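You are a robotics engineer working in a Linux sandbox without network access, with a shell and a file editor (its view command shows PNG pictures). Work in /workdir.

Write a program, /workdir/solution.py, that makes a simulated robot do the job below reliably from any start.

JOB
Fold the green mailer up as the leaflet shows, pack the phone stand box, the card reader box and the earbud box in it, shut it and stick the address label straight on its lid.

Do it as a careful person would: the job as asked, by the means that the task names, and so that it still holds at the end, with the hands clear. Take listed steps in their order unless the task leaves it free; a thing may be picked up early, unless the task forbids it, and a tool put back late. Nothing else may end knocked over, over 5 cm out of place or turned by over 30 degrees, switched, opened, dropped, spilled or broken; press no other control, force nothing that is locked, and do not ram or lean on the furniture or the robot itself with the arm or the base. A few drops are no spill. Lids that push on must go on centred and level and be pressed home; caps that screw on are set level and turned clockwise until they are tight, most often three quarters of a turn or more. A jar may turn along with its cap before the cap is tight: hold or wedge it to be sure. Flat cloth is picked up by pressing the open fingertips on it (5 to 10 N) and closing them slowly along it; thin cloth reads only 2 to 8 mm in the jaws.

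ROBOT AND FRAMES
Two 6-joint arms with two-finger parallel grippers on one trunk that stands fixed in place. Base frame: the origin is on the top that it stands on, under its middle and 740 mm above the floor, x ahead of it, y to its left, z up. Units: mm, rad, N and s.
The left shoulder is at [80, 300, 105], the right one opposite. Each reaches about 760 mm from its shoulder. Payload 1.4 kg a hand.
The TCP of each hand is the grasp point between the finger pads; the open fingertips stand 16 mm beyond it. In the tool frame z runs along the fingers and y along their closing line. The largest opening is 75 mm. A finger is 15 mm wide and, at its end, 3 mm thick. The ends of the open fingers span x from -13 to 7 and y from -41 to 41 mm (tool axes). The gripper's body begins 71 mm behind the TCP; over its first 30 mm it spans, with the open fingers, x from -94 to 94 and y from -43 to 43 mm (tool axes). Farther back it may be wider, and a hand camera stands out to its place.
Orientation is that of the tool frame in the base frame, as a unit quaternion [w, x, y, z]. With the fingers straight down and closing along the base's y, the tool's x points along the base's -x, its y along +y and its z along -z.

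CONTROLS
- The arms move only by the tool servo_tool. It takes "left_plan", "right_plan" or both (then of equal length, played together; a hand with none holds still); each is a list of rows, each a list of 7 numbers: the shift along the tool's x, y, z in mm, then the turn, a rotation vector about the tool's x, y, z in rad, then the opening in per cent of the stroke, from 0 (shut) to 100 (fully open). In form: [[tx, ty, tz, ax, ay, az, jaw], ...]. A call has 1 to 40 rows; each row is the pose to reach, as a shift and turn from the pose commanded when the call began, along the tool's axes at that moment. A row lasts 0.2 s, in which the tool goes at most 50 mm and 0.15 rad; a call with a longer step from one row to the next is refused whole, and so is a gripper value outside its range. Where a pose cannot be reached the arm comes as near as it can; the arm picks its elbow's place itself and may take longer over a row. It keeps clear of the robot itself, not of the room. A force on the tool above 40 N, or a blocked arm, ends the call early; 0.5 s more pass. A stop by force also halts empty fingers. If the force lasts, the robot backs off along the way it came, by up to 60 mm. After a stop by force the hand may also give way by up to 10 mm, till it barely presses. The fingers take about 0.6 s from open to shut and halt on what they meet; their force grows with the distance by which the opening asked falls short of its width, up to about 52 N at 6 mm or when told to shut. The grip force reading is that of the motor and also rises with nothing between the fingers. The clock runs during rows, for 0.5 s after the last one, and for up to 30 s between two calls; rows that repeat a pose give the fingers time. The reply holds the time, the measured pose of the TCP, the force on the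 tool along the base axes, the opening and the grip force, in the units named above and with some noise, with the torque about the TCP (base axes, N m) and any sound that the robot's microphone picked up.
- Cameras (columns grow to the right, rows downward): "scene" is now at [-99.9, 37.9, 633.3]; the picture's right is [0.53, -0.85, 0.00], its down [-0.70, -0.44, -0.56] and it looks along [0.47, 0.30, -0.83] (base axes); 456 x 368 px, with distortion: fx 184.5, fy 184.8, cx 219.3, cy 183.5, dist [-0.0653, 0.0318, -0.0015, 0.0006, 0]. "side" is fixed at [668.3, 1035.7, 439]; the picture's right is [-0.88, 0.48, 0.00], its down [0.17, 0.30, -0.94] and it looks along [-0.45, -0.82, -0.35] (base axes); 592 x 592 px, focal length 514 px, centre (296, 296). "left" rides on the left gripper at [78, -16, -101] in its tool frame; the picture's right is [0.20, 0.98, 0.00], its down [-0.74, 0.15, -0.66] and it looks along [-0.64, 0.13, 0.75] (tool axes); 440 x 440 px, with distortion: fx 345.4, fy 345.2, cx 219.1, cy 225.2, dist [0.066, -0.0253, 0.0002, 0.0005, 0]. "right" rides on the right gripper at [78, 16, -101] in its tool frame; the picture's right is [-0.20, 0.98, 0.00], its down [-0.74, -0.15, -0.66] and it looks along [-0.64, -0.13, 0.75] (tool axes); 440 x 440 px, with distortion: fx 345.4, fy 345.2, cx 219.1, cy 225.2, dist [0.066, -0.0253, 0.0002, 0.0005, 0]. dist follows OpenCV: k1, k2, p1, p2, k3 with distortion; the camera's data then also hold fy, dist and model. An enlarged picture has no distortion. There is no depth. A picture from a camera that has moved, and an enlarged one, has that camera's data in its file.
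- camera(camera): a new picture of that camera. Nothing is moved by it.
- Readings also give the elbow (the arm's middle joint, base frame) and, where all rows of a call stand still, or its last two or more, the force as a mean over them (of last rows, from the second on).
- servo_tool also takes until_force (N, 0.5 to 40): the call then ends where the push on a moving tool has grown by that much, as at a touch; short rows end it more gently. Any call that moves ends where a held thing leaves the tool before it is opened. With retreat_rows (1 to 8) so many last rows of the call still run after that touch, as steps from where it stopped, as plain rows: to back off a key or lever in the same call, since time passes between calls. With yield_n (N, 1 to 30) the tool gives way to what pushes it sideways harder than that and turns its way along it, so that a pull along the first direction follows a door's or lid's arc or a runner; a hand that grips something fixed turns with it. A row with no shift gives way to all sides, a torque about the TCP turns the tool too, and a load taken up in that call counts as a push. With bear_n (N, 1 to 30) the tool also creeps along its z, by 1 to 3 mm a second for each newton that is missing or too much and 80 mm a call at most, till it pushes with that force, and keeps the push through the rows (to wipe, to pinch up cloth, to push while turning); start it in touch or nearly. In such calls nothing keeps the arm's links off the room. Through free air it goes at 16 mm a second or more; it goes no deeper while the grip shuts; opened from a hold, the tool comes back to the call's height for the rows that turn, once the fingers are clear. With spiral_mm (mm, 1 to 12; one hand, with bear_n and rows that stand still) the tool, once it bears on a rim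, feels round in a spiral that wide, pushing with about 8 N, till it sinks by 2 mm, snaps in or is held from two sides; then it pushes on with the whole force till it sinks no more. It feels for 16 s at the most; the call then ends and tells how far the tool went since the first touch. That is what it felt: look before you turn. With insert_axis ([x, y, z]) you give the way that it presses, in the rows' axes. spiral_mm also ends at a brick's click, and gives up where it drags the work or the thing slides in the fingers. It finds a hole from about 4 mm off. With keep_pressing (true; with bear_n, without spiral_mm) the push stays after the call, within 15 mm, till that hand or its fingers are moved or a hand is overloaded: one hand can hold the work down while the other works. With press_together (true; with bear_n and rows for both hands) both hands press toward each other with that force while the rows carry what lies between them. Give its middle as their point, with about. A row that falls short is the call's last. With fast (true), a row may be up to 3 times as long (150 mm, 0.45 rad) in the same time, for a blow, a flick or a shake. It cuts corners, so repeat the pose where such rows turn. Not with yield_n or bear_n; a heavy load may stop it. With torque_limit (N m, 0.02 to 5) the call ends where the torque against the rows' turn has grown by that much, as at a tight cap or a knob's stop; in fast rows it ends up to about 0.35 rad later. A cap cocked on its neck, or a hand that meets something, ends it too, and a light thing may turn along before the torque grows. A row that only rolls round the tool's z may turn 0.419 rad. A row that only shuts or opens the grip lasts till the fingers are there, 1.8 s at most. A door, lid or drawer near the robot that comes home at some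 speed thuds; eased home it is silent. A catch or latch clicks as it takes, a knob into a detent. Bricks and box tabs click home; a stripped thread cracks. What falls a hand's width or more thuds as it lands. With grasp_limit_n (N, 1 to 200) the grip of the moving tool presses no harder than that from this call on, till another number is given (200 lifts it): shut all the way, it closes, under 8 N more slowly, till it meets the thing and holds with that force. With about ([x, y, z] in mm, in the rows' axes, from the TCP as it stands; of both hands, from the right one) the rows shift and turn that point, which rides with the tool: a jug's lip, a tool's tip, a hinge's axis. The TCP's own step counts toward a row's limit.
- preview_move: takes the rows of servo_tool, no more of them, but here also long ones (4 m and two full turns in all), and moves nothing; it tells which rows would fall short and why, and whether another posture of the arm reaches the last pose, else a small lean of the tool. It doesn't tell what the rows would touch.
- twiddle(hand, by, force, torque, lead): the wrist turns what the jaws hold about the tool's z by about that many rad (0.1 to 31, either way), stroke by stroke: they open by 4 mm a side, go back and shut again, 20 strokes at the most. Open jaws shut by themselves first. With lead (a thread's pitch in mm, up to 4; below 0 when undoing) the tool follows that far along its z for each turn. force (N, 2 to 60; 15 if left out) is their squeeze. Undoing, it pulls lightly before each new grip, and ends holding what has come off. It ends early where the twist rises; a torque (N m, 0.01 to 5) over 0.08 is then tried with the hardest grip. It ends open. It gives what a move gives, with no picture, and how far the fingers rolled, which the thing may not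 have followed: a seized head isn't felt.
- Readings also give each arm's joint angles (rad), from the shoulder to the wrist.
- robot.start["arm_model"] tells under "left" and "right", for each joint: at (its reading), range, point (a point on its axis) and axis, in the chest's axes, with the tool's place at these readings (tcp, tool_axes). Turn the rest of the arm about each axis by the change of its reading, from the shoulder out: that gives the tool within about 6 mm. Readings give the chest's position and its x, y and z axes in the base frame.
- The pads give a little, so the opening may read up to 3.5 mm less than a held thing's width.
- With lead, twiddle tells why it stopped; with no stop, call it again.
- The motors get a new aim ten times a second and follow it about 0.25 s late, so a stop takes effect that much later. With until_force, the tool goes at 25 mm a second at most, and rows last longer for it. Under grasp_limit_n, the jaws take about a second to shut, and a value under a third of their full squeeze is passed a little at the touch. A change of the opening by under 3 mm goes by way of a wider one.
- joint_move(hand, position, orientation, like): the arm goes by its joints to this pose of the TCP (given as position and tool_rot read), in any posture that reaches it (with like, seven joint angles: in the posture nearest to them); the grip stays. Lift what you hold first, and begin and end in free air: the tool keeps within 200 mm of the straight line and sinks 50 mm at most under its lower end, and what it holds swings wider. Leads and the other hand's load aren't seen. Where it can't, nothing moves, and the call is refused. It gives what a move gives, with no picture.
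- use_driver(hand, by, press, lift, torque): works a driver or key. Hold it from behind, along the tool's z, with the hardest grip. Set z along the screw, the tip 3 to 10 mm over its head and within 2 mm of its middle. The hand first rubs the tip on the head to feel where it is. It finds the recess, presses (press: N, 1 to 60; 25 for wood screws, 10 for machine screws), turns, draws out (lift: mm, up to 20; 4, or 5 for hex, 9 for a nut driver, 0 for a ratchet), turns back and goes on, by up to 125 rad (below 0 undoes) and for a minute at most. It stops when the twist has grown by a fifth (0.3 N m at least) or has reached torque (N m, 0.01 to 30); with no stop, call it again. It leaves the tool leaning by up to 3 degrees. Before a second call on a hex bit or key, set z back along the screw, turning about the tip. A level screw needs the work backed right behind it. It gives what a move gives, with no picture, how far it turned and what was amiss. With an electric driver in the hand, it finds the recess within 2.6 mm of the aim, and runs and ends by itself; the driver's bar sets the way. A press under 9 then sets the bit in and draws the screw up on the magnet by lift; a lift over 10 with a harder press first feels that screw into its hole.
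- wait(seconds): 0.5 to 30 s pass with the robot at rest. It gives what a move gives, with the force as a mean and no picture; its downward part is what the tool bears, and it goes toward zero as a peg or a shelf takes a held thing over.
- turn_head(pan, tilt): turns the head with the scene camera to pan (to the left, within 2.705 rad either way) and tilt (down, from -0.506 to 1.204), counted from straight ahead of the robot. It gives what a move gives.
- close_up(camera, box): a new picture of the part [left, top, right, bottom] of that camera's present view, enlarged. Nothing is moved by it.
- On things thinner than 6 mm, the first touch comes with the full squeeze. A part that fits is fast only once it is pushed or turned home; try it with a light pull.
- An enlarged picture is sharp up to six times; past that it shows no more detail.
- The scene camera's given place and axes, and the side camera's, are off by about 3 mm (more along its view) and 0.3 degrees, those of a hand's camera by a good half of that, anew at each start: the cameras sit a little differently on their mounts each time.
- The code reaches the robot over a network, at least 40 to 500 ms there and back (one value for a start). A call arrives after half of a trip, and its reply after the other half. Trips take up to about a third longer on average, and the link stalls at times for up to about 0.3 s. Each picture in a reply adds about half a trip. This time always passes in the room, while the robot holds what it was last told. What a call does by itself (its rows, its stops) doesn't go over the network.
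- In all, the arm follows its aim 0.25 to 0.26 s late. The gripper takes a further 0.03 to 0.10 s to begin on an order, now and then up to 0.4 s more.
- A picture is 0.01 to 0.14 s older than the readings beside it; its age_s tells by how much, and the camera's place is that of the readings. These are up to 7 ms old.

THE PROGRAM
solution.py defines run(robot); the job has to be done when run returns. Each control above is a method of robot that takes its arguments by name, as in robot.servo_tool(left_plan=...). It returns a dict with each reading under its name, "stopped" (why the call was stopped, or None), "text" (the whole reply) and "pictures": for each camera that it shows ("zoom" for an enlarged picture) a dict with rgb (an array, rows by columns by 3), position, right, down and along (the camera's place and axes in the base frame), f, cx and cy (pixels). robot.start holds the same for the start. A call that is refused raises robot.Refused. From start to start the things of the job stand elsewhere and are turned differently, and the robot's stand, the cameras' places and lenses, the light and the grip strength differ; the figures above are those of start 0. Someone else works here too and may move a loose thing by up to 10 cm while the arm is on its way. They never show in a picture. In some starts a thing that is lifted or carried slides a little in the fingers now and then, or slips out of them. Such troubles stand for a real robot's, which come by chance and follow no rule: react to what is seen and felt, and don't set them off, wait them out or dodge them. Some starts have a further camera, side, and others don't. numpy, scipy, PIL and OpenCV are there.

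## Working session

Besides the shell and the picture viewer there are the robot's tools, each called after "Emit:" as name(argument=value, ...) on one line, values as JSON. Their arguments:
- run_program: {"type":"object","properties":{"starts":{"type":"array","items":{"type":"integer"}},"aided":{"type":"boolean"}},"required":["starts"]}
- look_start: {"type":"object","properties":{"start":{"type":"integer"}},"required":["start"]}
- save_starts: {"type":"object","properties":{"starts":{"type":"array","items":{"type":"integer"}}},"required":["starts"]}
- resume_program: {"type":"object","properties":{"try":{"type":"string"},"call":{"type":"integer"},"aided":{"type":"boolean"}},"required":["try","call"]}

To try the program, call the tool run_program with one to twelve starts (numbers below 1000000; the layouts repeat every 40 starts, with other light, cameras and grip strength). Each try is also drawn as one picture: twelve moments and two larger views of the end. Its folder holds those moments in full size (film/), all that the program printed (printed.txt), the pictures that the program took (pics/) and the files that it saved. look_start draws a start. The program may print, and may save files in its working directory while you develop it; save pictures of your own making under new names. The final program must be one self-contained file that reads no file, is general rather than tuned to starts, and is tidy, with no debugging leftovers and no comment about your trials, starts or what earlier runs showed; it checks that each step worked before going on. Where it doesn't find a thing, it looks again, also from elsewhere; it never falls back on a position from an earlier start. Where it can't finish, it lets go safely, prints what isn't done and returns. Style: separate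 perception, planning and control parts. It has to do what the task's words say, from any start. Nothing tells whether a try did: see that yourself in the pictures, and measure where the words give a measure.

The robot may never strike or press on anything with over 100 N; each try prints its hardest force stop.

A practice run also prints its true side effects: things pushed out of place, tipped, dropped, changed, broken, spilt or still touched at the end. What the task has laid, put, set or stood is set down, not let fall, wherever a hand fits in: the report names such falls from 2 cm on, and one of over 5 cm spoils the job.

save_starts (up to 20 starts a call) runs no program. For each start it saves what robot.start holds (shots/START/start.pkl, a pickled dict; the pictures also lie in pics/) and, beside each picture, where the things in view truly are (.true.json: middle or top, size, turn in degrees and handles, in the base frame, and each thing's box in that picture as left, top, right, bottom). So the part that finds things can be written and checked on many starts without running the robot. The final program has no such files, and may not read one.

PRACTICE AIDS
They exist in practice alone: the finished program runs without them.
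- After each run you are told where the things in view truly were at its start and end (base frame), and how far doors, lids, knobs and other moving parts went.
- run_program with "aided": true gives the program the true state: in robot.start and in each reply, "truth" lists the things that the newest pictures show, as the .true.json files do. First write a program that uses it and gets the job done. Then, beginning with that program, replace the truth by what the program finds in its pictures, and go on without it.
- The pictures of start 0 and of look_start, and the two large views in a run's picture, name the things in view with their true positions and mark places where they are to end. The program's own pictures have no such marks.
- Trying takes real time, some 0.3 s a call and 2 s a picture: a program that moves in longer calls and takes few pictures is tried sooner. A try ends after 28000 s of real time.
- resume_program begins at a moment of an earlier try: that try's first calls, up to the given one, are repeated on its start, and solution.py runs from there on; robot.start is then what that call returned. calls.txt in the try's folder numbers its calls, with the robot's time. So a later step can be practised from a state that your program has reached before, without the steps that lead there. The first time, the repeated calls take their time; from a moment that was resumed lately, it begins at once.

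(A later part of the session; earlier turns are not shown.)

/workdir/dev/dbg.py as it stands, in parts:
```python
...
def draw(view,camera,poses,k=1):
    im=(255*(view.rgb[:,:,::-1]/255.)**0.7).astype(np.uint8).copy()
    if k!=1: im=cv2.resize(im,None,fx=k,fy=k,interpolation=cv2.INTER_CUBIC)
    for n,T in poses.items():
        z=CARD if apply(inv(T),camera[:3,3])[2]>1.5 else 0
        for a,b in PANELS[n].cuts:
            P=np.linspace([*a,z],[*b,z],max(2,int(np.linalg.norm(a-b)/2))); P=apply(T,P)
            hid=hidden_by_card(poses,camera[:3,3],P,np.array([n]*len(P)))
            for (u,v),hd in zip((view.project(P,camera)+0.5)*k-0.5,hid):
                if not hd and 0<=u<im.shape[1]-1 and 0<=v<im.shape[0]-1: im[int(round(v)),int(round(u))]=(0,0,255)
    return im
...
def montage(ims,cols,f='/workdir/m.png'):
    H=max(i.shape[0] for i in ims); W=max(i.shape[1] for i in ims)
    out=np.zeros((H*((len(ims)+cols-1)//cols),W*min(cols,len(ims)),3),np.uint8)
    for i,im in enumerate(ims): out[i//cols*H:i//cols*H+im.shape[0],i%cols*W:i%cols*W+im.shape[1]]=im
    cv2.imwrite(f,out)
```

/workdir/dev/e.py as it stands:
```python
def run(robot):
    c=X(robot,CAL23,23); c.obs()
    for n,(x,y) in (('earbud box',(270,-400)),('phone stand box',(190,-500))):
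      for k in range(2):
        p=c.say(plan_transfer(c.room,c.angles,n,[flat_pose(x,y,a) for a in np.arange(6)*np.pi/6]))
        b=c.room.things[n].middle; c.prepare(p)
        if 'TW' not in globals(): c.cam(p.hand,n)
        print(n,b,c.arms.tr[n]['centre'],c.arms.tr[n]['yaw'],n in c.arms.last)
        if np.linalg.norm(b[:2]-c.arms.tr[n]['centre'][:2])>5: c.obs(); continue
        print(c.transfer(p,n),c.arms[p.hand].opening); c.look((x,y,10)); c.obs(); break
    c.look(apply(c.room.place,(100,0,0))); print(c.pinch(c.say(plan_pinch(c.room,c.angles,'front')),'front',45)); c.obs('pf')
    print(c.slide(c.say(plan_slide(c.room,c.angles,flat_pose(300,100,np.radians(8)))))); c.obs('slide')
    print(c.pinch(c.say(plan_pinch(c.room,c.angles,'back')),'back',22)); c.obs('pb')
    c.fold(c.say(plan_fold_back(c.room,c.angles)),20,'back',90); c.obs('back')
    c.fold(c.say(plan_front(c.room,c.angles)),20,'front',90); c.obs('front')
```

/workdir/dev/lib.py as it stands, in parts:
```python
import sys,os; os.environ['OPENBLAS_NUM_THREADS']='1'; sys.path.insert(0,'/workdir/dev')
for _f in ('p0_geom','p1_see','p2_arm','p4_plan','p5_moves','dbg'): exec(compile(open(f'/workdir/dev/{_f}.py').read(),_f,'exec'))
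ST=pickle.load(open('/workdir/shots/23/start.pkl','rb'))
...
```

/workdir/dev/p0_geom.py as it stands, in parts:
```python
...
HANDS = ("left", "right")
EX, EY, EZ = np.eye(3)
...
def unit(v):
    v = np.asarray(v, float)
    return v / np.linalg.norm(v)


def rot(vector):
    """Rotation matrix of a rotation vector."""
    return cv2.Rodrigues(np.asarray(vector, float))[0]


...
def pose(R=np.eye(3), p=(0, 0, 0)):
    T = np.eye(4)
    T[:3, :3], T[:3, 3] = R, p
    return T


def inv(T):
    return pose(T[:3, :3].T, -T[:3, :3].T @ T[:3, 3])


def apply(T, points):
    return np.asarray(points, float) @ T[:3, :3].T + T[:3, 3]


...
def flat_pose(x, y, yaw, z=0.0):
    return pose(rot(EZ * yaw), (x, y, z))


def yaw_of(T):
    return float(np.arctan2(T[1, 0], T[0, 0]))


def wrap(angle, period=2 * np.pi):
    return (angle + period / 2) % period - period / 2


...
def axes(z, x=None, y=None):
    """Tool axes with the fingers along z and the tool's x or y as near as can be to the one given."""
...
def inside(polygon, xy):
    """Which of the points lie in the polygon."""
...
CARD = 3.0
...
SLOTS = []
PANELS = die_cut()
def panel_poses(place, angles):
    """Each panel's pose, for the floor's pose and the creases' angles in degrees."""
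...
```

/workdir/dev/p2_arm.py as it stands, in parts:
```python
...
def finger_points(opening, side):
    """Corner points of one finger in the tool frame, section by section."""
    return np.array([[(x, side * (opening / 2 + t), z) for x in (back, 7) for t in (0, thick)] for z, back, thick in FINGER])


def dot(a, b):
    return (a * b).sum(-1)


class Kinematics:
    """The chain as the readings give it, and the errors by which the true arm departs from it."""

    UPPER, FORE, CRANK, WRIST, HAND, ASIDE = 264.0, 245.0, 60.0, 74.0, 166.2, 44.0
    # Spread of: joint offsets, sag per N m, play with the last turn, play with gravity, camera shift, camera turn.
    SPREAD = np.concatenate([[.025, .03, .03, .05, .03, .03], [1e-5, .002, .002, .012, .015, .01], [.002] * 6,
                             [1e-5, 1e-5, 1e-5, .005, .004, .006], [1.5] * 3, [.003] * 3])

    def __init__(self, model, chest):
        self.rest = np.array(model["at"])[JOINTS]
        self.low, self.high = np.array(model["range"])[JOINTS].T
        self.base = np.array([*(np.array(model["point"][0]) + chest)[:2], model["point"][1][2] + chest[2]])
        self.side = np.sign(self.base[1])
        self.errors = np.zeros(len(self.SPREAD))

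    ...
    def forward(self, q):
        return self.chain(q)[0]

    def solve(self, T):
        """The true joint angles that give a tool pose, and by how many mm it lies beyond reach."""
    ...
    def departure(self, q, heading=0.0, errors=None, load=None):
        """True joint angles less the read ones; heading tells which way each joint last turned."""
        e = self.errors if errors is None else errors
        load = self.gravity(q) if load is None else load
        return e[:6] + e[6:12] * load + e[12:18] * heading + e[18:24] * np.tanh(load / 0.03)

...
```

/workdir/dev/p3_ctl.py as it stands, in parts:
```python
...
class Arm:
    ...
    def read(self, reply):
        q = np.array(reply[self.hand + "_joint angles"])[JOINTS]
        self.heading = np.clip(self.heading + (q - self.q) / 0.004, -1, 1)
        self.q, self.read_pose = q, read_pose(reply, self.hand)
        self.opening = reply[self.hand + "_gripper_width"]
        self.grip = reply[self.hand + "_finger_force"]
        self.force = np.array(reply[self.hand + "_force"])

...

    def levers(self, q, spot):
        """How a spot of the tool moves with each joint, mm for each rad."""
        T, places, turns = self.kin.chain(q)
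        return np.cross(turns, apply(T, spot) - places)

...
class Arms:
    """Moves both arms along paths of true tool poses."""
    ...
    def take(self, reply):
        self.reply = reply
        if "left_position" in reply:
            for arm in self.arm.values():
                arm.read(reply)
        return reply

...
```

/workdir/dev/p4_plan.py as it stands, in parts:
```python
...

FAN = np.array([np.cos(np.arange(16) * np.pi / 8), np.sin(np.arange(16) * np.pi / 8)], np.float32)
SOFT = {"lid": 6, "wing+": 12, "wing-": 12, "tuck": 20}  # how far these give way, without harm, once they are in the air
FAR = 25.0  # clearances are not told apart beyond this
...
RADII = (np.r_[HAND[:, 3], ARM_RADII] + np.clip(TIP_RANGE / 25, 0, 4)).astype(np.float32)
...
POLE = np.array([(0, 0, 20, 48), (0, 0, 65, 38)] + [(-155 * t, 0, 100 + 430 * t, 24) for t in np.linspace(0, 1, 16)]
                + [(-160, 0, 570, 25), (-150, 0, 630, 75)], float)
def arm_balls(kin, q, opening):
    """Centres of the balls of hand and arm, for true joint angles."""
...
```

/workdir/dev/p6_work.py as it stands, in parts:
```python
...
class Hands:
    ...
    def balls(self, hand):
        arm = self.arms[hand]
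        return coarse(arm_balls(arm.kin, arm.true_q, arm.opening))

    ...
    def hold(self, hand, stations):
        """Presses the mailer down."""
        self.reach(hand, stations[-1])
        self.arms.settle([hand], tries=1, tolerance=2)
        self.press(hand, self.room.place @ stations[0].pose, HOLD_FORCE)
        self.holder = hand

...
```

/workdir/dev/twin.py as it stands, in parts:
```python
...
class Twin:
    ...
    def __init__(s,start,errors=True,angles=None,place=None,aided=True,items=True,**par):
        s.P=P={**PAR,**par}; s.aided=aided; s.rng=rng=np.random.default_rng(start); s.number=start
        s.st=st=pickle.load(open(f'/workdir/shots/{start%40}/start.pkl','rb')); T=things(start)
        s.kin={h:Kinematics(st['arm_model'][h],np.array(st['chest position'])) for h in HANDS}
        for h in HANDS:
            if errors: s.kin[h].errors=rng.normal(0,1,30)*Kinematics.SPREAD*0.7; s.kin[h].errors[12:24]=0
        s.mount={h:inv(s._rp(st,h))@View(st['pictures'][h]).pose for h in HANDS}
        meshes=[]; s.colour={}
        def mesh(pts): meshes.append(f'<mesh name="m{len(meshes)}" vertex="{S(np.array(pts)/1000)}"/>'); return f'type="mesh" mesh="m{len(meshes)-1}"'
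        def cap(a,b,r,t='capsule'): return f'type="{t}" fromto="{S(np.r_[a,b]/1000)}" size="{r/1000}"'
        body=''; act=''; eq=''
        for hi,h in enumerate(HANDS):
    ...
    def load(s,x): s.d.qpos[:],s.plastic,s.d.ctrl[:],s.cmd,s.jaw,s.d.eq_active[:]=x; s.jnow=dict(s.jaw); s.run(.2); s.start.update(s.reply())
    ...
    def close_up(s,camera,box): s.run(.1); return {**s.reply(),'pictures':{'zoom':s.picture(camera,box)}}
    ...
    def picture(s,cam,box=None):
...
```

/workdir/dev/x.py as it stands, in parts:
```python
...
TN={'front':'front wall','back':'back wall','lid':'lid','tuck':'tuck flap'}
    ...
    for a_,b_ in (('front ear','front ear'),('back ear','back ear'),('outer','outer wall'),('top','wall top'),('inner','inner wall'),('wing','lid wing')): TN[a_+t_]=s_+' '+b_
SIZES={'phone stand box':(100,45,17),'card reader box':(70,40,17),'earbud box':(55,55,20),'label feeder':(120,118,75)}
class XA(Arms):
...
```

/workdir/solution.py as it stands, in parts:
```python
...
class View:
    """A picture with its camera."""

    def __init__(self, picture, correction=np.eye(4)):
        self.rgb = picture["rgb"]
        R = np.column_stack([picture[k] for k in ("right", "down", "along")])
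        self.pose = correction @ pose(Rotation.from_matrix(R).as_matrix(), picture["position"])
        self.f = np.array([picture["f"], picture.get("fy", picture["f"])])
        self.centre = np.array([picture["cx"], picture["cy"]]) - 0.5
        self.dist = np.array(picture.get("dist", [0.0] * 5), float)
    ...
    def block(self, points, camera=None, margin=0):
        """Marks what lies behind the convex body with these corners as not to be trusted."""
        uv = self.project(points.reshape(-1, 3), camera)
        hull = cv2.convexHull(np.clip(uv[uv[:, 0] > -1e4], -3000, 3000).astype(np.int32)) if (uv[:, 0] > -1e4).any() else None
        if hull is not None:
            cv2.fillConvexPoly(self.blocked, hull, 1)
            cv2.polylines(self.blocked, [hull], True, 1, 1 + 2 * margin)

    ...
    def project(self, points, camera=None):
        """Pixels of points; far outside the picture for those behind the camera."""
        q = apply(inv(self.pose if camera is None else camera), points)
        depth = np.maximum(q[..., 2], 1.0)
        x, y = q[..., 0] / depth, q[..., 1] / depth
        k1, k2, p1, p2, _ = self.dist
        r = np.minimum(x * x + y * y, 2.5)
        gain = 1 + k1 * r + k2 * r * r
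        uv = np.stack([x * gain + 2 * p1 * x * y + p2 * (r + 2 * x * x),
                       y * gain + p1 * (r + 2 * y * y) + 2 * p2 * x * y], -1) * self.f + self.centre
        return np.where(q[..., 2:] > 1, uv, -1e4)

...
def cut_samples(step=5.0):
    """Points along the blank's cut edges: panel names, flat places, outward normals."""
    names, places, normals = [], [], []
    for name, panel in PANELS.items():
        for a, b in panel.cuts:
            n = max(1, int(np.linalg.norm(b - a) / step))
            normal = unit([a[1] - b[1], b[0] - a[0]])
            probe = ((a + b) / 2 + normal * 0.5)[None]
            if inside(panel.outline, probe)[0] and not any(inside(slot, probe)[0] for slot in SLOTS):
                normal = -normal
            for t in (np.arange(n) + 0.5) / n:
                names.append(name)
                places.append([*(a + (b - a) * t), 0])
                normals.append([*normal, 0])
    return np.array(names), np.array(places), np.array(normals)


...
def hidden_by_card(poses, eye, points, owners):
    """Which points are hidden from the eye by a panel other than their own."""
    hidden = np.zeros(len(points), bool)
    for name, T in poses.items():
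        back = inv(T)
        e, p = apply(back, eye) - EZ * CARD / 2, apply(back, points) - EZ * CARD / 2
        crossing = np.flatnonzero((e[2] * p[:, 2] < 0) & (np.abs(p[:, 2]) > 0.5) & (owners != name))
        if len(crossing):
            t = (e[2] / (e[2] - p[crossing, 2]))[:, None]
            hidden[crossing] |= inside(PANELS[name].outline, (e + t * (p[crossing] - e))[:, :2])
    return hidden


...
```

```bash
cd /workdir; cp dev/p1_see.py dev/p1_v1.py; python3 - <<'E'
import json
T=json.load(open('shots/23/pics/000_scene.true.json'))['things']
for t in T:
    if 'label' in t['name'] or 'earbud' in t['name']: print(t)
E
cat > dev/p1_see.py <<'E'


# ----------------------------------------------------------------------------
# Perception, part 1: pictures, and fitting shapes to them
# ----------------------------------------------------------------------------

FAN = np.array([np.cos(np.arange(16) * np.pi / 8), np.sin(np.arange(16) * np.pi / 8)], np.float32)
# How far a pixel's shares of red, green and blue lean to a colour: about 0.2 on a thing of it, 0 on wood, grey and white.
COLOURS = {
    "green": lambda r, g, b: np.minimum(g - r, 2.2 * (g - b)),
    "red": lambda r, g, b: 0.8 * (r - np.maximum(g, b) - 0.07),
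    "yellow": lambda r, g, b: 1.2 * np.minimum(g - b - 0.13, 4 * (r - g + 0.04)),
    "purple": lambda r, g, b: np.minimum(b - g, 2.5 * (r - g + 0.01)),
}


class View:
    """A picture with its camera."""

    def __init__(self, picture):
        self.rgb = picture["rgb"]
        R = np.column_stack([picture[k] for k in ("right", "down", "along")])
        self.pose = pose(Rotation.from_matrix(R).as_matrix(), picture["position"])
        self.f = np.array([picture["f"], picture.get("fy", picture["f"])])
        self.centre = np.array([picture["cx"], picture["cy"]]) - 0.5
        self.dist = np.array(picture.get("dist", [0.0] * 5), float)
        self.size = np.array(self.rgb.shape[1::-1])
        self.blocked = np.zeros(self.rgb.shape[:2], np.uint8)
        self.smooth = cv2.GaussianBlur(self.rgb.astype(np.float32), (0, 0), 0.8)
        self.known = {}

    def colour(self, name):
        if name not in self.known:
            shares = self.smooth / (self.smooth.sum(2, keepdims=True) + 20)
            self.known[name] = np.clip(COLOURS[name](*cv2.split(shares)), -0.02, 0.3)
        return self.known[name]

    def block(self, points, camera=None, margin=0):
        """Marks what lies behind the convex body with these corners as not to be trusted."""
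        uv = self.project(points.reshape(-1, 3), camera)
        if (uv[:, 0] > -1e4).any():
            hull = cv2.convexHull(np.clip(uv[uv[:, 0] > -1e4], -3000, 3000).astype(np.int32))
            cv2.fillConvexPoly(self.blocked, hull, 1)
            cv2.polylines(self.blocked, [hull], True, 1, 1 + 2 * margin)

    def block_balls(self, balls):
        """The same for rows of centre and radius."""
        ring = np.c_[FAN.T[::2], np.zeros(8)]
        for ball in balls[apply(inv(self.pose), balls[:, :3])[:, 2] > balls[:, 3] + 5]:
            self.block(ball[:3] + 1.1 * ball[3] * ring @ axes(ball[:3] - self.pose[:3, 3], x=self.pose[:3, 0] + 0.01).T)

    def block_hand(self, T, opening, doubt):
        """The same for a gripper whose pose is known to some mm."""
        margin = int(self.f[0] * doubt / np.linalg.norm(T[:3, 3] - self.pose[:3, 3]))
        for side in (1, -1):
            finger = apply(T, finger_points(opening, side))
            for i in range(len(finger) - 1):
                self.block(finger[i:i + 2], margin=margin)
        self.block(apply(T, [(x, y, z) for x in (-90, 10) for y in (-60, 60) for z in (-66, -90)]), margin=margin // 2)

    def project(self, points, camera=None):
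        """Pixels of points; far outside the picture for those behind the camera."""
        q = apply(inv(self.pose if camera is None else camera), points)
        depth = np.maximum(q[..., 2], 1.0)
        x, y = q[..., 0] / depth, q[..., 1] / depth
        k1, k2, p1, p2, _ = self.dist
        r = np.minimum(x * x + y * y, 2.5)
        gain = 1 + k1 * r + k2 * r * r
        uv = np.stack([x * gain + 2 * p1 * x * y + p2 * (r + 2 * x * x),
                       y * gain + p1 * (r + 2 * y * y) + 2 * p2 * x * y], -1) * self.f + self.centre
        return np.where(q[..., 2:] > 1, uv, -1e4)

    def rays(self, uv):
        """The lines of sight of some pixels in the camera's axes, each one unit deep."""
        K = np.array([[self.f[0], 0, self.centre[0]], [0, self.f[1], self.centre[1]], [0, 0, 1]])
        xy = cv2.undistortPoints(np.asarray(uv, float).reshape(-1, 1, 2), K, self.dist)[:, 0]
        return np.c_[xy, np.ones(len(xy))]

    def ground(self, uv, height):
        """Where the lines of sight of some pixels meet a level plane."""
        rays, eye = self.rays(uv) @ self.pose[:3, :3].T, self.pose[:3, 3]
        return eye + rays * ((height - eye[2]) / np.minimum(rays[:, 2], -1e-3))[:, None]

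    def shows(self, uv, margin=2):
        return ((uv >= margin) & (uv < self.size - 1 - margin)).all(-1)

    def sample(self, image, uv):
        uv = uv.astype(np.float32)
        return cv2.remap(image, uv[..., 0], uv[..., 1], cv2.INTER_LINEAR, borderMode=cv2.BORDER_REPLICATE)

    def clear(self, uv):
        """Which pixels of a table of them lie in the picture and are not blocked."""
        return self.shows(uv, 1) & (self.sample(self.blocked, uv) == 0)


def along_outline(cuts, step=5.0):
    """Points along some straight edges, and the edges' directions."""
    points, directions = [], []
    for a, b in cuts:
        count = max(1, int(np.linalg.norm(b - a) / step))
        points += [a + (b - a) * (i + 0.5) / count for i in range(count)]
        directions += [unit(b - a)] * count
    return np.array(points), np.array(directions)


def cut_samples():
    """Points along the blank's cut edges: panel names, flat places, outward normals."""
    names, places, normals = [], [], []
    for name, panel in PANELS.items():
        if panel.cuts:
            points, along = along_outline(panel.cuts)
            normal = along[:, ::-1] * [-1, 1]
            probe = points + 0.5 * normal
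            inward = inside(panel.outline, probe) & ~np.any([inside(slot, probe) for slot in SLOTS], 0)
            names += [name] * len(points)
            places += list(points)
            normals += list(np.where(inward[:, None], -normal, normal))
    return np.array(names), np.c_[places, np.zeros(len(names))], np.c_[normals, np.zeros(len(names))]


def place_samples(poses, names, flat):
    points = np.empty_like(flat)
    for name in set(names):
        mine = names == name
        points[mine] = apply(poses[name], flat[mine])
    return points


class CardShape:
    """How the mailer looks. Its values are x, y, yaw and the creases' angles in degrees."""

    colour, height = "green", CARD
    creases = [name for name in PANELS if name != "floor"]
    names, places, normals = cut_samples()
    extents = {name: (panel.outline @ FAN).max(0).astype(np.float32) for name, panel in PANELS.items()}

    def poses(self, values):
        return panel_poses(flat_pose(*values[:3]), dict(zip(self.creases, values[3:])))

    def hides(self, poses, eye, points, owners):
        """Which points are hidden from the eye by a panel other than their own."""
        hidden = np.zeros(len(points), bool)
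        for name, T in poses.items():
            back = inv(T)
            e, p = apply(back, eye) - EZ * CARD / 2, apply(back, points) - EZ * CARD / 2
            crossing = np.flatnonzero((e[2] * p[:, 2] < 0) & (np.abs(p[:, 2]) > 0.5) & (owners != name))
            if len(crossing):
                t = (e[2] / (e[2] - p[crossing, 2]))[:, None]
                hidden[crossing] |= inside(PANELS[name].outline, (e + t * (p[crossing] - e))[:, :2])
        return hidden

    def edges(self, poses, eye):
        """The points of edges that an eye sees: their part, their place in it, the way along and the way out."""
        flat, facing = self.places.copy(), np.empty(len(self.places))
        for name, T in poses.items():
            mine = self.names == name
            to_eye = apply(inv(T), eye) - flat[mine] - EZ * CARD / 2
            facing[mine] = to_eye[:, 2] / np.linalg.norm(to_eye, axis=1)
        flat[:, 2] = np.where(facing > 0, CARD, 0.0)
        keep = (np.abs(facing) > 0.12) & ~self.hides(poses, eye, place_samples(poses, self.names, flat), self.names)
        return self.names[keep], flat[keep], np.cross(self.normals[keep], EZ), self.normals[keep]

    def cover(self, poses, camera, rays, cell):
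        """What share of each line of sight's cell, so many rad wide, the shape fills."""
        total = np.zeros(len(rays), np.float32)
        for name, T in poses.items():
            M = (inv(T) @ camera).astype(np.float32)
            way = rays @ M[:3, :3].T
            depth = (CARD / 2 - M[2, 3]) / (way[:, 2] + 1e-6)
            out = ((M[:2, 3] + depth[:, None] * way[:, :2]) @ FAN - self.extents[name]).max(1)
            total += np.clip(0.5 - out / (np.abs(depth) * cell), 0, 1) * (depth > 0)
        return np.minimum(total, 1)


class BoxShape:
    """How a box of one colour looks. Its values are x, y and yaw."""

    def __init__(self, colour, size):
        self.colour, self.size, self.height = colour, np.array(size, float), size[2]
        self.corners = np.array([(x, y, z) for x in (-0.5, 0.5) for y in (-0.5, 0.5) for z in (0, 1)]) * self.size

    def poses(self, values):
        return {"box": flat_pose(*values)}

    def edges(self, poses, eye):
        middle, cuts = self.corners.mean(0), []
        seen = apply(inv(poses["box"]), eye) - middle
        for a in self.corners:
            for axis in np.flatnonzero(a < middle):
                faces = [np.sign(a[k] - middle[k]) * seen[k] > self.size[k] / 2 for k in range(3) if k != axis]
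                if faces[0] != faces[1]:
                    cuts.append((a, a + np.eye(3)[axis] * self.size))
        points, along = along_outline(cuts, 3.0)
        return np.full(len(points), "box"), points, along, (points - middle) / self.size.max()

    def cover(self, poses, camera, rays, cell):
        corners = apply(inv(camera) @ poses["box"], self.corners)
        hull = cv2.convexHull((corners[:, :2] / np.maximum(corners[:, 2:], 1)).astype(np.float32))[:, 0]
        normals = (np.roll(hull, -1, 0) - hull)[:, ::-1] * [1, -1]
        normals /= np.linalg.norm(normals, axis=1)[:, None] + 1e-9
        return np.clip(0.5 - (rays[:, :2] @ normals.T - dot(hull, normals)).max(1) / cell, 0, 1).astype(np.float32)


CARD_SHAPE = CardShape()


def match_edges(view, camera, shape, poses, reach):
    """Pairs a shape's visible edges with steps out of its colour up to `reach` mm away in the picture.

    Gives, for each point looked for: its part and place there, whether it was found, the pixel, its normal and mm per pixel."""
    names, flat, along, outward = shape.edges(poses, camera[:3, 3])
    uv = view.project(place_samples(poses, names, flat), camera)
    keep = view.shows(uv, 4) & view.clear(uv[None])[0] if len(uv) else np.zeros(0, bool)
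    names, flat, uv = names[keep], flat[keep], uv[keep]
    if not len(names):
        return names, flat, keep[keep], uv, uv, np.zeros(0)
    along, outward = (view.project(place_samples(poses, names, flat + d[keep]), camera) - uv for d in (along, outward))
    normal = along[:, ::-1] * [1, -1] / np.linalg.norm(along, axis=1)[:, None]
    normal *= np.sign(dot(normal, outward))[:, None]
    scale = np.linalg.norm(place_samples(poses, names, flat) - camera[:3, 3], axis=1) / view.f[0]
    span = np.maximum(reach / scale, 3.0)
    steps = np.arange(-np.ceil(span.max()) - 3, np.ceil(span.max()) + 4)
    line = uv[:, None] + steps[None, :, None] * normal[:, None]
    colour = view.sample(view.colour(shape.colour), line)
    drop = np.where((colour[:, :-2] > 0.06) & view.clear(line[:, 1:-1]), colour[:, :-2] - colour[:, 2:], 0)
    offsets = steps[1:-1]
    score = drop * np.clip(1.3 - (offsets / span[:, None]) ** 2, 0, 1) * (np.abs(offsets) <= span[:, None])
    rows, best = np.arange(len(names)), np.clip(score.argmax(1), 1, len(offsets) - 2)
    a, b, c = (drop[rows, best + k] for k in (-1, 0, 1))
    offset = offsets[best] + np.clip(0.5 * (c - a) / np.maximum(2 * b - a - c, 1e-6), -1, 1)
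    return names, flat, score[rows, best] > 0.03, uv + offset[:, None] * normal, normal, scale


def fit_edges(view, shape, model, z, reaches):
    """Fits numbers z, each of spread 1 about zero, to a shape's edges; model(z) gives the camera and the shape's poses.

    Returns z, its covariance, the parts of the points looked for and which of them were met."""
    for reach in reaches:
        camera, poses = model(z)
        names, flat, found, uv, normal, scale = match_edges(view, camera, shape, poses, reach)
        if found.sum() < 8:
            return z, np.eye(len(z)), names, found & False

        def misses(z):
            camera, poses = model(z)
            return dot(view.project(place_samples(poses, names, flat), camera) - uv, normal) * scale

        start = misses(z)
        J = np.column_stack([(misses(z + d) - start) / 0.01 for d in np.eye(len(z)) * 0.01])
        step = np.zeros(len(z))
        for width in (reach, reach / 2, reach / 4, reach / 4):
            weight = found / (1 + ((start + J @ step) / width) ** 2) ** 2 / 4
            H = J.T @ (J * weight[:, None]) + np.eye(len(z))
            step = -np.linalg.solve(H, J.T @ (weight * start) + z)
        z = z + step
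    return z, np.linalg.inv(H), names, found & (np.abs(start + J @ step) < np.maximum(1.0, scale))


class Patches:
    """A picture boiled down to cells that tell how much of a colour they hold."""

    def __init__(self, view, colour, cells=56):
        self.shape = (cells, cells)
        uv = (np.stack(np.meshgrid(*[np.arange(cells)] * 2), -1) + 0.5) * view.size / cells - 0.5
        self.rays, self.cell = view.rays(uv).astype(np.float32), view.size[0] / cells / view.f[0]
        self.seen = cv2.resize(np.clip(view.colour(colour) / 0.04 - 0.75, 0, 1), self.shape, interpolation=cv2.INTER_AREA)
        self.clear = cv2.resize(view.blocked.astype(np.float32), self.shape, interpolation=cv2.INTER_AREA) < 0.1

    def misses(self, shape, camera, poses, blur=0.0):
        miss = (shape.cover(poses, camera, self.rays, self.cell).reshape(self.shape) - self.seen) * self.clear
        return (cv2.GaussianBlur(miss, (0, 0), blur) if blur else miss).ravel()


def fit_outline(view, shape, model, z, free):
    """Brings the first few of the numbers z roughly into place, by the patch of colour that the shape makes."""
    patches = Patches(view, shape.colour)
    for blur in (6, 6, 6, 4, 4, 2.5, 2.5, 1.5, 1.5, 1):
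        start = patches.misses(shape, *model(z), blur)
        J = np.column_stack([(patches.misses(shape, *model(z + d), blur) - start) / 0.03 for d in np.eye(len(z))[:free] * 0.03])
        step = -np.linalg.solve(4 * J.T @ J + np.eye(free), 4 * J.T @ start + z[:free])
        z = z + np.r_[step / max(1, np.linalg.norm(step)), np.zeros(len(z) - free)]
    return z
E
python3 - <<'E'
import re
s=open('/workdir/dev/p2_arm.py').read()
s=s.replace('''    # Spread of: joint offsets, sag per N m, play with the last turn, play with gravity, camera shift, camera turn.''','''    # Spread of: joint offsets, sag per N m, play with the last turn, play with gravity, camera shift, camera turn,
    # and of what is left over, which holds only near one posture.''')
s=s.replace("[1.5] * 3, [.003] * 3])","[1.5] * 3, [.003] * 3, [.0015] * 3, [.003] * 3])")
s=s.replace("e[18:24] * np.tanh(load / 0.03)","e[18:24] * np.tanh(load / 0.03) + e[30:]")
s=s.replace('''def dot(a, b):
    return (a * b).sum(-1)


''','')
open('/workdir/dev/p2_arm.py','w').write(s)
s=open('/workdir/dev/p0_geom.py').read()
s=s.replace('''def rot(vector):''','''def dot(a, b):
    return (a * b).sum(-1)


def rot(vector):''')
open('/workdir/dev/p0_geom.py','w').write(s)
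s=open('/workdir/dev/p4_plan.py').read()
s=s.replace('''FAN = np.array([np.cos(np.arange(16) * np.pi / 8), np.sin(np.arange(16) * np.pi / 8)], np.float32)
''','')
open('/workdir/dev/p4_plan.py','w').write(s)
s=open('/workdir/dev/dbg.py').read()
s=s.replace("hid=hidden_by_card(poses","hid=CARD_SHAPE.hides(poses")
open('/workdir/dev/dbg.py','w').write(s)
E
grep -n "def mailer" -A14 dev/twin.py | cut -c1-220; grep -n "def things" -A8 dev/twin.py | cut -c1-220
```

```text
{'name': 'earbud box', 'centre': [328.0, -152.0, 10.0], 'size': [55.0, 55.0, 20.0], 'yaw': -24.0, 'tilt': 0, 'foot_top_z': [0.0, 20.0], 'box': [308, 128, 338, 156]}
{'name': 'address label', 'centre': [266.0, 519.0, 75.0], 'size': [100.0, 92.0, 0.0], 'yaw': 106.0, 'tilt': 0, 'foot_top_z': [74.0, 76.0], 'box': [64, 72, 100, 100]}
{'name': 'label feeder', 'centre': [230.0, 509.0, 38.0], 'size': [120.0, 118.0, 75.0], 'yaw': 106.0, 'tilt': 0, 'foot_top_z': [0.0, 75.0], 'box': [57, 82, 105, 131]}
15:def mailer(T):
16-    m=T['green mailer']; y=np.radians(m['yaw']); c=np.array(m['centre'][:2]); best=None
17-    for k in range(4):
18-        M=flat_pose(*c,y+k*np.pi/2); e=0
19-        for n,p in PANELS.items():
20-            if n in TN and TN[n] in T: e+=np.linalg.norm(apply(M,[*p.outline.mean(0),0])[:2]-T[TN[n]]['centre'][:2])
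21-        if 'inside' in T: e+=np.linalg.norm(apply(M,[-4,0,0])[:2]-T['inside']['top'][:2])
22-        if best is None or e<best[0]: best=e,M
23-    return best[1]
24-def S(v): return ' '.join('%.6g'%x for x in np.ravel(v))
25-def Q(R): x,y,z,w=Rotation.from_matrix(R).as_quat(); return [w,x,y,z]
26-class Refused(Exception): pass
27-class Twin:
28-    Refused=Refused
29-    def __init__(s,start,errors=True,angles=None,place=None,aided=True,items=True,**par):
10:def things(s):
11-    T={}
12-    for f in glob.glob(f'/workdir/shots/{s%40}/pics/*.true.json'):
13-        for t in json.load(open(f))['things']: T[t['name'].replace('green mailer ','')]=t
14-    return T
15-def mailer(T):
16-    m=T['green mailer']; y=np.radians(m['yaw']); c=np.array(m['centre'][:2]); best=None
17-    for k in range(4):
18-        M=flat_pose(*c,y+k*np.pi/2); e=0
```

```bash
cd /workdir; cat > dev/p7_eyes.py <<'E'


# ----------------------------------------------------------------------------
# Perception, part 2: what is believed about the things, the arms and the cameras
# ----------------------------------------------------------------------------

ITEMS = {"phone stand box": BoxShape("red", (100, 45, 17)), "card reader box": BoxShape("yellow", (70, 40, 17)),
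         "earbud box": BoxShape("purple", (55, 55, 20))}
SHAPES = {"mailer": CARD_SHAPE, **ITEMS}


class Belief:
    """Named lists of numbers with their joint covariance."""

    def __init__(self):
        self.slot, self.mean, self.doubt = {}, np.zeros(0), np.zeros((0, 0))

    def __contains__(self, name):
        return name in self.slot

    def __getitem__(self, name):
        return self.mean[self.slot[name]]

    def spread(self, name):
        return np.sqrt(np.diag(self.doubt)[self.slot[name]])

    def put(self, name, values, spread, part=slice(None)):
        """Sets values afresh, forgetting what was known of them."""
        if name not in self.slot:
            self.slot[name] = len(self.mean) + np.arange(len(values))
            self.mean, self.doubt = np.pad(self.mean, (0, len(values))), np.pad(self.doubt, (0, len(values)))
        at = self.slot[name][part]
        self.mean[at], self.doubt[at], self.doubt[:, at] = values, 0, 0
        self.doubt[at, at] = np.square(spread)

    def blur(self, name, spread, part=slice(None), keep=1.0):
        """Adds doubt to some values, after shrinking them to a share."""
        at = self.slot[name][part]
        self.mean[at] *= keep
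        self.doubt[at] *= keep
        self.doubt[:, at] *= keep
        self.doubt[at, at] += np.square(spread)

    def sensitivity(self, source, eye):
        """How a camera shifts and turns, in its own axes, with all the values; eye(errors) gives its pose."""
        errors, H = self[source], np.zeros((6, len(self.mean)))
        back = inv(eye(errors))
        for at, step in zip(self.slot[source], np.eye(len(errors)) * 1e-5):
            D = back @ eye(errors + step)
            H[:, at] = np.r_[D[:3, 3], D[2, 1], D[0, 2], D[1, 0]] / 1e-5
        return H

    def fit(self, view, name, reaches, rough=False):
        """Fits a thing to a picture, and takes over what that tells if the fit is good. Returns the parts sought and met."""
        shape, camera, values = SHAPES[name], view.eye(self[view.source]), self[name]
        H = np.vstack([self.sensitivity(view.source, view.eye), np.eye(len(self.mean))[self.slot[name]]])
        L = np.linalg.cholesky(H @ self.doubt @ H.T + 1e-10 * np.eye(len(H)))

        def model(z):
            y = L @ z
            return camera @ pose(rot(y[3:6]), y[:3]), shape.poses(values + y[6:])

        z = fit_outline(view, shape, model, np.zeros(len(H)), 9) if rough else np.zeros(len(H))
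        z, doubt, names, met = fit_edges(view, shape, model, z, reaches)
        good = met.sum() >= max(15, 0.5 * len(met)) and np.abs(z).max() < 5
        if good:
            gain = self.doubt @ np.linalg.solve(L, H).T
            self.mean = self.mean + gain @ z
            self.doubt = self.doubt + gain @ (doubt - np.eye(len(z))) @ gain.T
            view.pose = view.eye(self[view.source])
        self.last = z, names, met
        return good


def top_view(view, image, height, low, high, cell):
    """An image of a view as seen from above on a level plane, rows along x, and where the view shows that plane."""
    x, y = np.meshgrid(np.arange(low[0], high[0], cell), np.arange(low[1], high[1], cell), indexing="ij")
    uv = view.project(np.stack([x, y, 0 * x + height], -1))
    return view.sample(image, uv), view.clear(uv)


def search_mailer(view, cell=5.0, radius=66):
    """Where the flat blank best covers the green in a picture, and what share of it is seen there."""
    low = np.array([-500.0, -1000.0])
    green, clear = top_view(view, view.colour("green"), CARD, low, (1000, 1000), cell)
    votes, best = (np.where(green > 0.04, 1, -1) * clear).astype(np.float32), (0, None)
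    for yaw in np.radians(np.arange(0, 360, 5)):
        stamp = np.zeros((2 * radius + 1,) * 2, np.float32)
        for panel in PANELS.values():
            cv2.fillPoly(stamp, [np.round((panel.outline @ rot(EZ * yaw)[:2, :2].T)[:, ::-1] / cell + radius).astype(np.int32)], 1)
        _, score, _, at = cv2.minMaxLoc(cv2.matchTemplate(votes, stamp, cv2.TM_CCORR) / stamp.sum())
        if score > best[0]:
            best = score, [*(low + (np.array(at[::-1]) + radius) * cell), wrap(yaw)]
    return best[1], best[0]


def search_box(view, shape, near=None):
    """Where patches of a box's colour and of about its size lie, the likeliest or nearest first."""
    mask = ((view.colour(shape.colour) > 0.06) & (view.blocked == 0)).astype(np.uint8)
    count, _, stats, middles = cv2.connectedComponentsWithStats(cv2.morphologyEx(mask, cv2.MORPH_CLOSE, np.ones((3, 3))))
    found = []
    for area, middle in zip(stats[1:, 4], view.ground(middles[1:], shape.height / 2) if count > 1 else ()):
        whole = cv2.contourArea(cv2.convexHull(view.project(middle + shape.corners - EZ * shape.height / 2).astype(np.float32)))
        if 0.3 < area / max(whole, 1) < 1.8 and np.linalg.norm(middle[:2]) < 1100:
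            found.append((abs(np.log(area / whole)) if near is None else np.linalg.norm(middle[:2] - near[:2]), *middle[:2]))
    return [np.array(each[1:]) for each in sorted(found)]


def best_yaw(view, shape, xy):
    patches, yaws = Patches(view, shape.colour, 110), np.radians(np.arange(0, 180, 9))
    return yaws[np.argmin([(patches.misses(shape, view.pose, shape.poses([*xy, yaw])) ** 2).sum() for yaw in yaws])]


class Eyes:
    """Takes pictures and keeps the belief up to date with them."""

    def __init__(self, arms):
        self.arms, self.robot, self.belief = arms, arms.robot, Belief()
        self.belief.put("scene", np.zeros(6), [2.5, 2.5, 5, .005, .005, .005])
        for hand in HANDS:
            self.belief.put(hand, arms[hand].kin.errors, Kinematics.SPREAD)
        self.posture = {hand: arms[hand].q for hand in HANDS}
        self.head = self.robot.start["pictures"]["scene"]

    def prepared(self, view, source, eye):
        """A view from the best-known place of its camera, with the robot blocked out."""
        view.source, view.eye, view.pose = source, eye, eye(self.belief[source])
        for hand in HANDS:
            arm, doubt = self.arms[hand], min(2.5 + 400 * self.belief.spread(hand)[:3].min(), 12)
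            view.block_hand(arm.pose, arm.opening, 3.5 if hand == source else doubt)
            balls = np.c_[arm_balls(arm.kin, arm.true_q, arm.opening), RADII][RADII > 9]
            view.block_balls(np.vstack([balls[-9:] if hand == source else balls + [0, 0, 0, doubt / 2], [(*arm.kin.base[:2], z, 45) for z in (20, 60)]]))
        view.block_balls(POLE[:-2])
        return view

    def scene_view(self, picture):
        view = View(picture)
        given = view.pose
        return self.prepared(view, "scene", lambda errors: given @ pose(rot(errors[3:]), errors[:3]))

    def hand_view(self, hand, picture=None):
        picture = picture or self.arms.take(self.robot.camera(camera=hand))["pictures"][hand]
        arm = self.arms[hand]
        q, heading, keep = arm.q, arm.heading, np.exp(-np.linalg.norm(arm.q - self.posture[hand]) / 0.6)
        self.belief.blur(hand, Kinematics.SPREAD[30:] * np.sqrt(1 - keep ** 2), slice(30, None), keep)
        self.posture[hand] = q
        return self.prepared(View(picture), hand, lambda errors: arm.camera(q, heading, errors))

    def turn_head(self, point):
        pan = np.clip(np.arctan2(point[1], point[0] + 160), -2.7, 2.7)
        self.arms.take(self.robot.turn_head(pan=float(pan), tilt=float(min(np.arctan2(630, np.hypot(point[0] + 100, point[1])), 1.2))))
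        self.head = self.arms.take(self.robot.camera(camera="scene"))["pictures"]["scene"]
        return self.scene_view(self.head)

    def head_view(self, point, radius):
        """An enlarged picture of a ball, from the head."""
        points = point + radius * np.vstack([np.eye(3), -np.eye(3)[:2]])
        head = View(self.head)
        if not head.shows(head.project(points), 0).all():
            head = self.turn_head(point)
        uv = np.clip(head.project(points), 0, head.size)
        half = min(max(np.ptp(uv, axis=0).max() / 2, 36), head.size.min() / 2)
        middle = np.clip((uv.min(0) + uv.max(0)) / 2, half, head.size - half)
        box = [int(v) for v in (*(middle - half), *(middle + half))]
        return self.scene_view(self.arms.take(self.robot.close_up(camera="scene", box=box))["pictures"]["zoom"])

    def fit(self, view, name, reaches=(7, 4, 2.5, 2), rough=False):
        good = self.belief.fit(view, name, reaches, rough)
        for hand in HANDS:
            self.arms[hand].kin.errors = self.belief[hand]
        return good

    def find_box(self, view, name):
        """Looks for a box anywhere in a picture; one from the head is enlarged for it."""
        shape, known = ITEMS[name], name in self.belief
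        for xy in search_box(view, shape, self.belief[name] if known else None)[:2]:
            close = self.head_view(np.r_[xy, 0], 80) if view.source == "scene" else view
            xy = [*search_box(close, shape, xy), xy][0]
            before = self.belief.mean.copy(), self.belief.doubt.copy(), dict(self.belief.slot)
            self.belief.put(name, [*xy, best_yaw(close, shape, xy)], [12, 12, 0.2])
            if self.fit(close, name, rough=True):
                return True
            self.belief.mean, self.belief.doubt, self.belief.slot = before
        return False

    def find_blank(self, view):
        place, share = search_mailer(view)
        if share < 0.3:
            return False
        self.belief.put("mailer", np.r_[place, np.zeros(len(CARD_SHAPE.creases))], np.r_[10, 10, 0.06, np.full(len(CARD_SHAPE.creases), 0.1)])
        return self.fit(view, "mailer", (12, 7, 4), rough=True)

    @property
    def place(self):
        return flat_pose(*self.belief["mailer"][:3])

    @property
    def angles(self):
        return dict(zip(CARD_SHAPE.creases, self.belief["mailer"][3:]))
E
python3 - <<'E'
s=open('/workdir/dev/p3_ctl.py').read()
s=s.replace('''    def levers(self, q, spot):''','''    def camera(self, q, heading, errors):
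        """Where the hand's camera is at some readings, if the arm errs so."""
        return self.kin.forward(q + self.kin.departure(q, heading, errors)) @ self.mount @ pose(rot(errors[27:30]), errors[24:27])

    def levers(self, q, spot):''')
open('/workdir/dev/p3_ctl.py','w').write(s)
E
cat > dev/lib2.py <<'E'
import sys,os; os.environ['OPENBLAS_NUM_THREADS']='1'; sys.path.insert(0,'/workdir/dev')
for _f in ('p0_geom','p1_see','p2_arm','p4_plan','p5_moves','p3_ctl','p7_eyes','p6_work','dbg','x'): exec(compile(open(f'/workdir/dev/{_f}.py').read(),_f,'exec'))
def things(s):
    T={}
    for f in glob.glob(f'/workdir/shots/{s%40}/pics/*.true.json'):
        for t in json.load(open(f))['things']: T[t['name'].replace('green mailer ','')]=t
    return T
def mailer(T):
    m=T['green mailer']; y=np.radians(m['yaw']); c=np.array(m['centre'][:2]); best=None
    for k in range(4):
        M=flat_pose(*c,y+k*np.pi/2); e=0
        for n,p in PANELS.items():
            if n in TN and TN[n] in T: e+=np.linalg.norm(apply(M,[*p.outline.mean(0),0])[:2]-T[TN[n]]['centre'][:2])
        if 'inside' in T: e+=np.linalg.norm(apply(M,[-4,0,0])[:2]-T['inside']['top'][:2])
        if best is None or e<best[0]: best=e,M
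    return best[1]
class FR:
    def __init__(s,n): s.start=pickle.load(open(f'/workdir/shots/{n}/start.pkl','rb'))
E
cat > dev/t20.py <<'E'
exec(open('/workdir/dev/lib2.py').read())
ims=[]
for s in range(40):
    A=Arms(FR(s)); E=Eyes(A); T=things(s); M=mailer(T); t=time.time()
    v=E.scene_view(E.head); sh=search_mailer(v)[1]; ok=E.find_blank(v); z,n,met=E.belief.last
    D=inv(M)@E.place; o='%d %d %.2f %d/%d %s %.1f'%(s,ok,sh,met.sum(),len(met),np.round(D[:2,3]),np.degrees(yaw_of(D)))
    for k,sp in ITEMS.items():
        c=search_box(v,sp); o+=' | %s'%([int(np.linalg.norm(x-T[k]['centre'][:2])) for x in c] if k in T else len(c))
    print(o)
    if s in(0,5,26,4): im=draw(v,v.pose,CARD_SHAPE.poses(E.belief['mailer'])); im[v.blocked>0,0]=160; ims.append(im)
print(time.time()-t); montage(ims,2)
E
export MALLOC_TRIM_THRESHOLD_=1000000000 MALLOC_MMAP_THRESHOLD_=1000000000; python3 dev/t20.py
```

```text
0 1 0.57 224/298 [2. 7.] 0.2 | [6] | [2] | [8]
1 1 0.70 216/312 [5. 0.] -0.1 | [7] | [4] | [8]
2 1 0.71 248/357 [-3.  3.] 0.1 | [3] | [1] | [0]
3 1 0.85 271/387 [ 1. -2.] 0.5 | [10] | [7] | [8]
4 1 0.68 250/363 [-5. -4.] -0.5 | [10] | [11] | [10]
5 1 0.67 205/306 [ 2. -3.] 0.3 | [10] | [8] | [20]
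6 1 0.74 241/346 [ 3. -6.] -0.4 | [15] | [12] | [11]
7 1 0.62 235/334 [-1.  6.] -0.1 | [4] | [2] | [3]
8 1 0.61 260/334 [ 1. -2.] 0.7 | [9] | [4] | [10]
9 1 0.78 239/367 [0. 2.] -0.4 | [4] | [2] | [5]
10 1 0.81 233/357 [-0. -1.] -0.4 | [7] | [3] | [5]
11 1 0.68 200/273 [ 6. -6.] 0.1 | [11] | [11] | [14]
12 1 0.52 191/264 [4. 3.] -0.4 | [5] | [1] | [5]
13 1 0.62 194/263 [ 1. -4.] -0.6 | [5] | [7] | []
14 1 0.50 230/302 [3. 3.] 0.2 | [2] | [5] | [5]
15 1 0.85 280/406 [ 2. -7.] -0.2 | [8] | [8] | [11]
16 1 0.87 244/360 [ 0. -3.] -0.3 | [9] | [6] | [8]
17 1 0.57 217/302 [2. 2.] -0.1 | [2] | [5] | [5]
18 1 0.90 261/391 [-2.  3.] 0.3 | [3] | [4] | [4]
19 1 0.64 259/364 [-3.  1.] 0.3 | [3] | [1] | [3]
20 1 0.72 207/306 [5. 0.] -0.0 | [2] | [5] | [7]
21 1 0.82 266/382 [-1. -0.] -0.4 | [4] | [2] | [3]
22 1 0.76 250/382 [0. 4.] -0.4 | [3] | [1] | [3]
23 1 0.92 318/432 [-3. -3.] 0.1 | [8] | [7] | [5]
24 1 0.87 249/385 [-2. -4.] -0.0 | [10] | [10] | [10]
25 1 0.61 229/343 [-1.  2.] 0.2 | [1] | [2] | [3]
26 1 0.74 264/391 [2. 2.] 0.4 | [5] | [32] | [4]
27 1 0.74 241/364 [1. 5.] 0.6 | [4] | [4] | [1]
28 1 0.81 260/383 [ 4. -2.] 0.1 | [7] | [7] | [5]
29 1 0.84 226/353 [1. 2.] 0.4 | [4] | [3] | [6]
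30 1 0.76 236/335 [-1.  3.] 0.2 | [4] | [5] | [0]
31 1 0.80 242/358 [1. 1.] -0.5 | [6] | [2] | [2]
32 1 0.60 259/335 [-1.  2.] 0.5 | [1] | [1] | [3]
33 1 0.85 246/362 [-1. -7.] 0.4 | [13] | [13] | [13]
34 1 0.82 278/406 [-4.  1.] -0.6 | [] | [9] | [11]
35 1 0.90 286/426 [1. 3.] -0.0 | [3] | [2] | [5]
36 1 0.74 226/329 [3. 2.] 0.2 | [4] | [4] | [7]
37 1 0.79 242/357 [ 2. -4.] 0.4 | [9] | [] | [9]
38 1 0.80 239/341 [ 1. -5.] 0.2 | [] | [9] | [10]
39 1 0.91 304/428 [0. 3.] 0.3 | [] | [0] | [19]
2.4289727210998535
```

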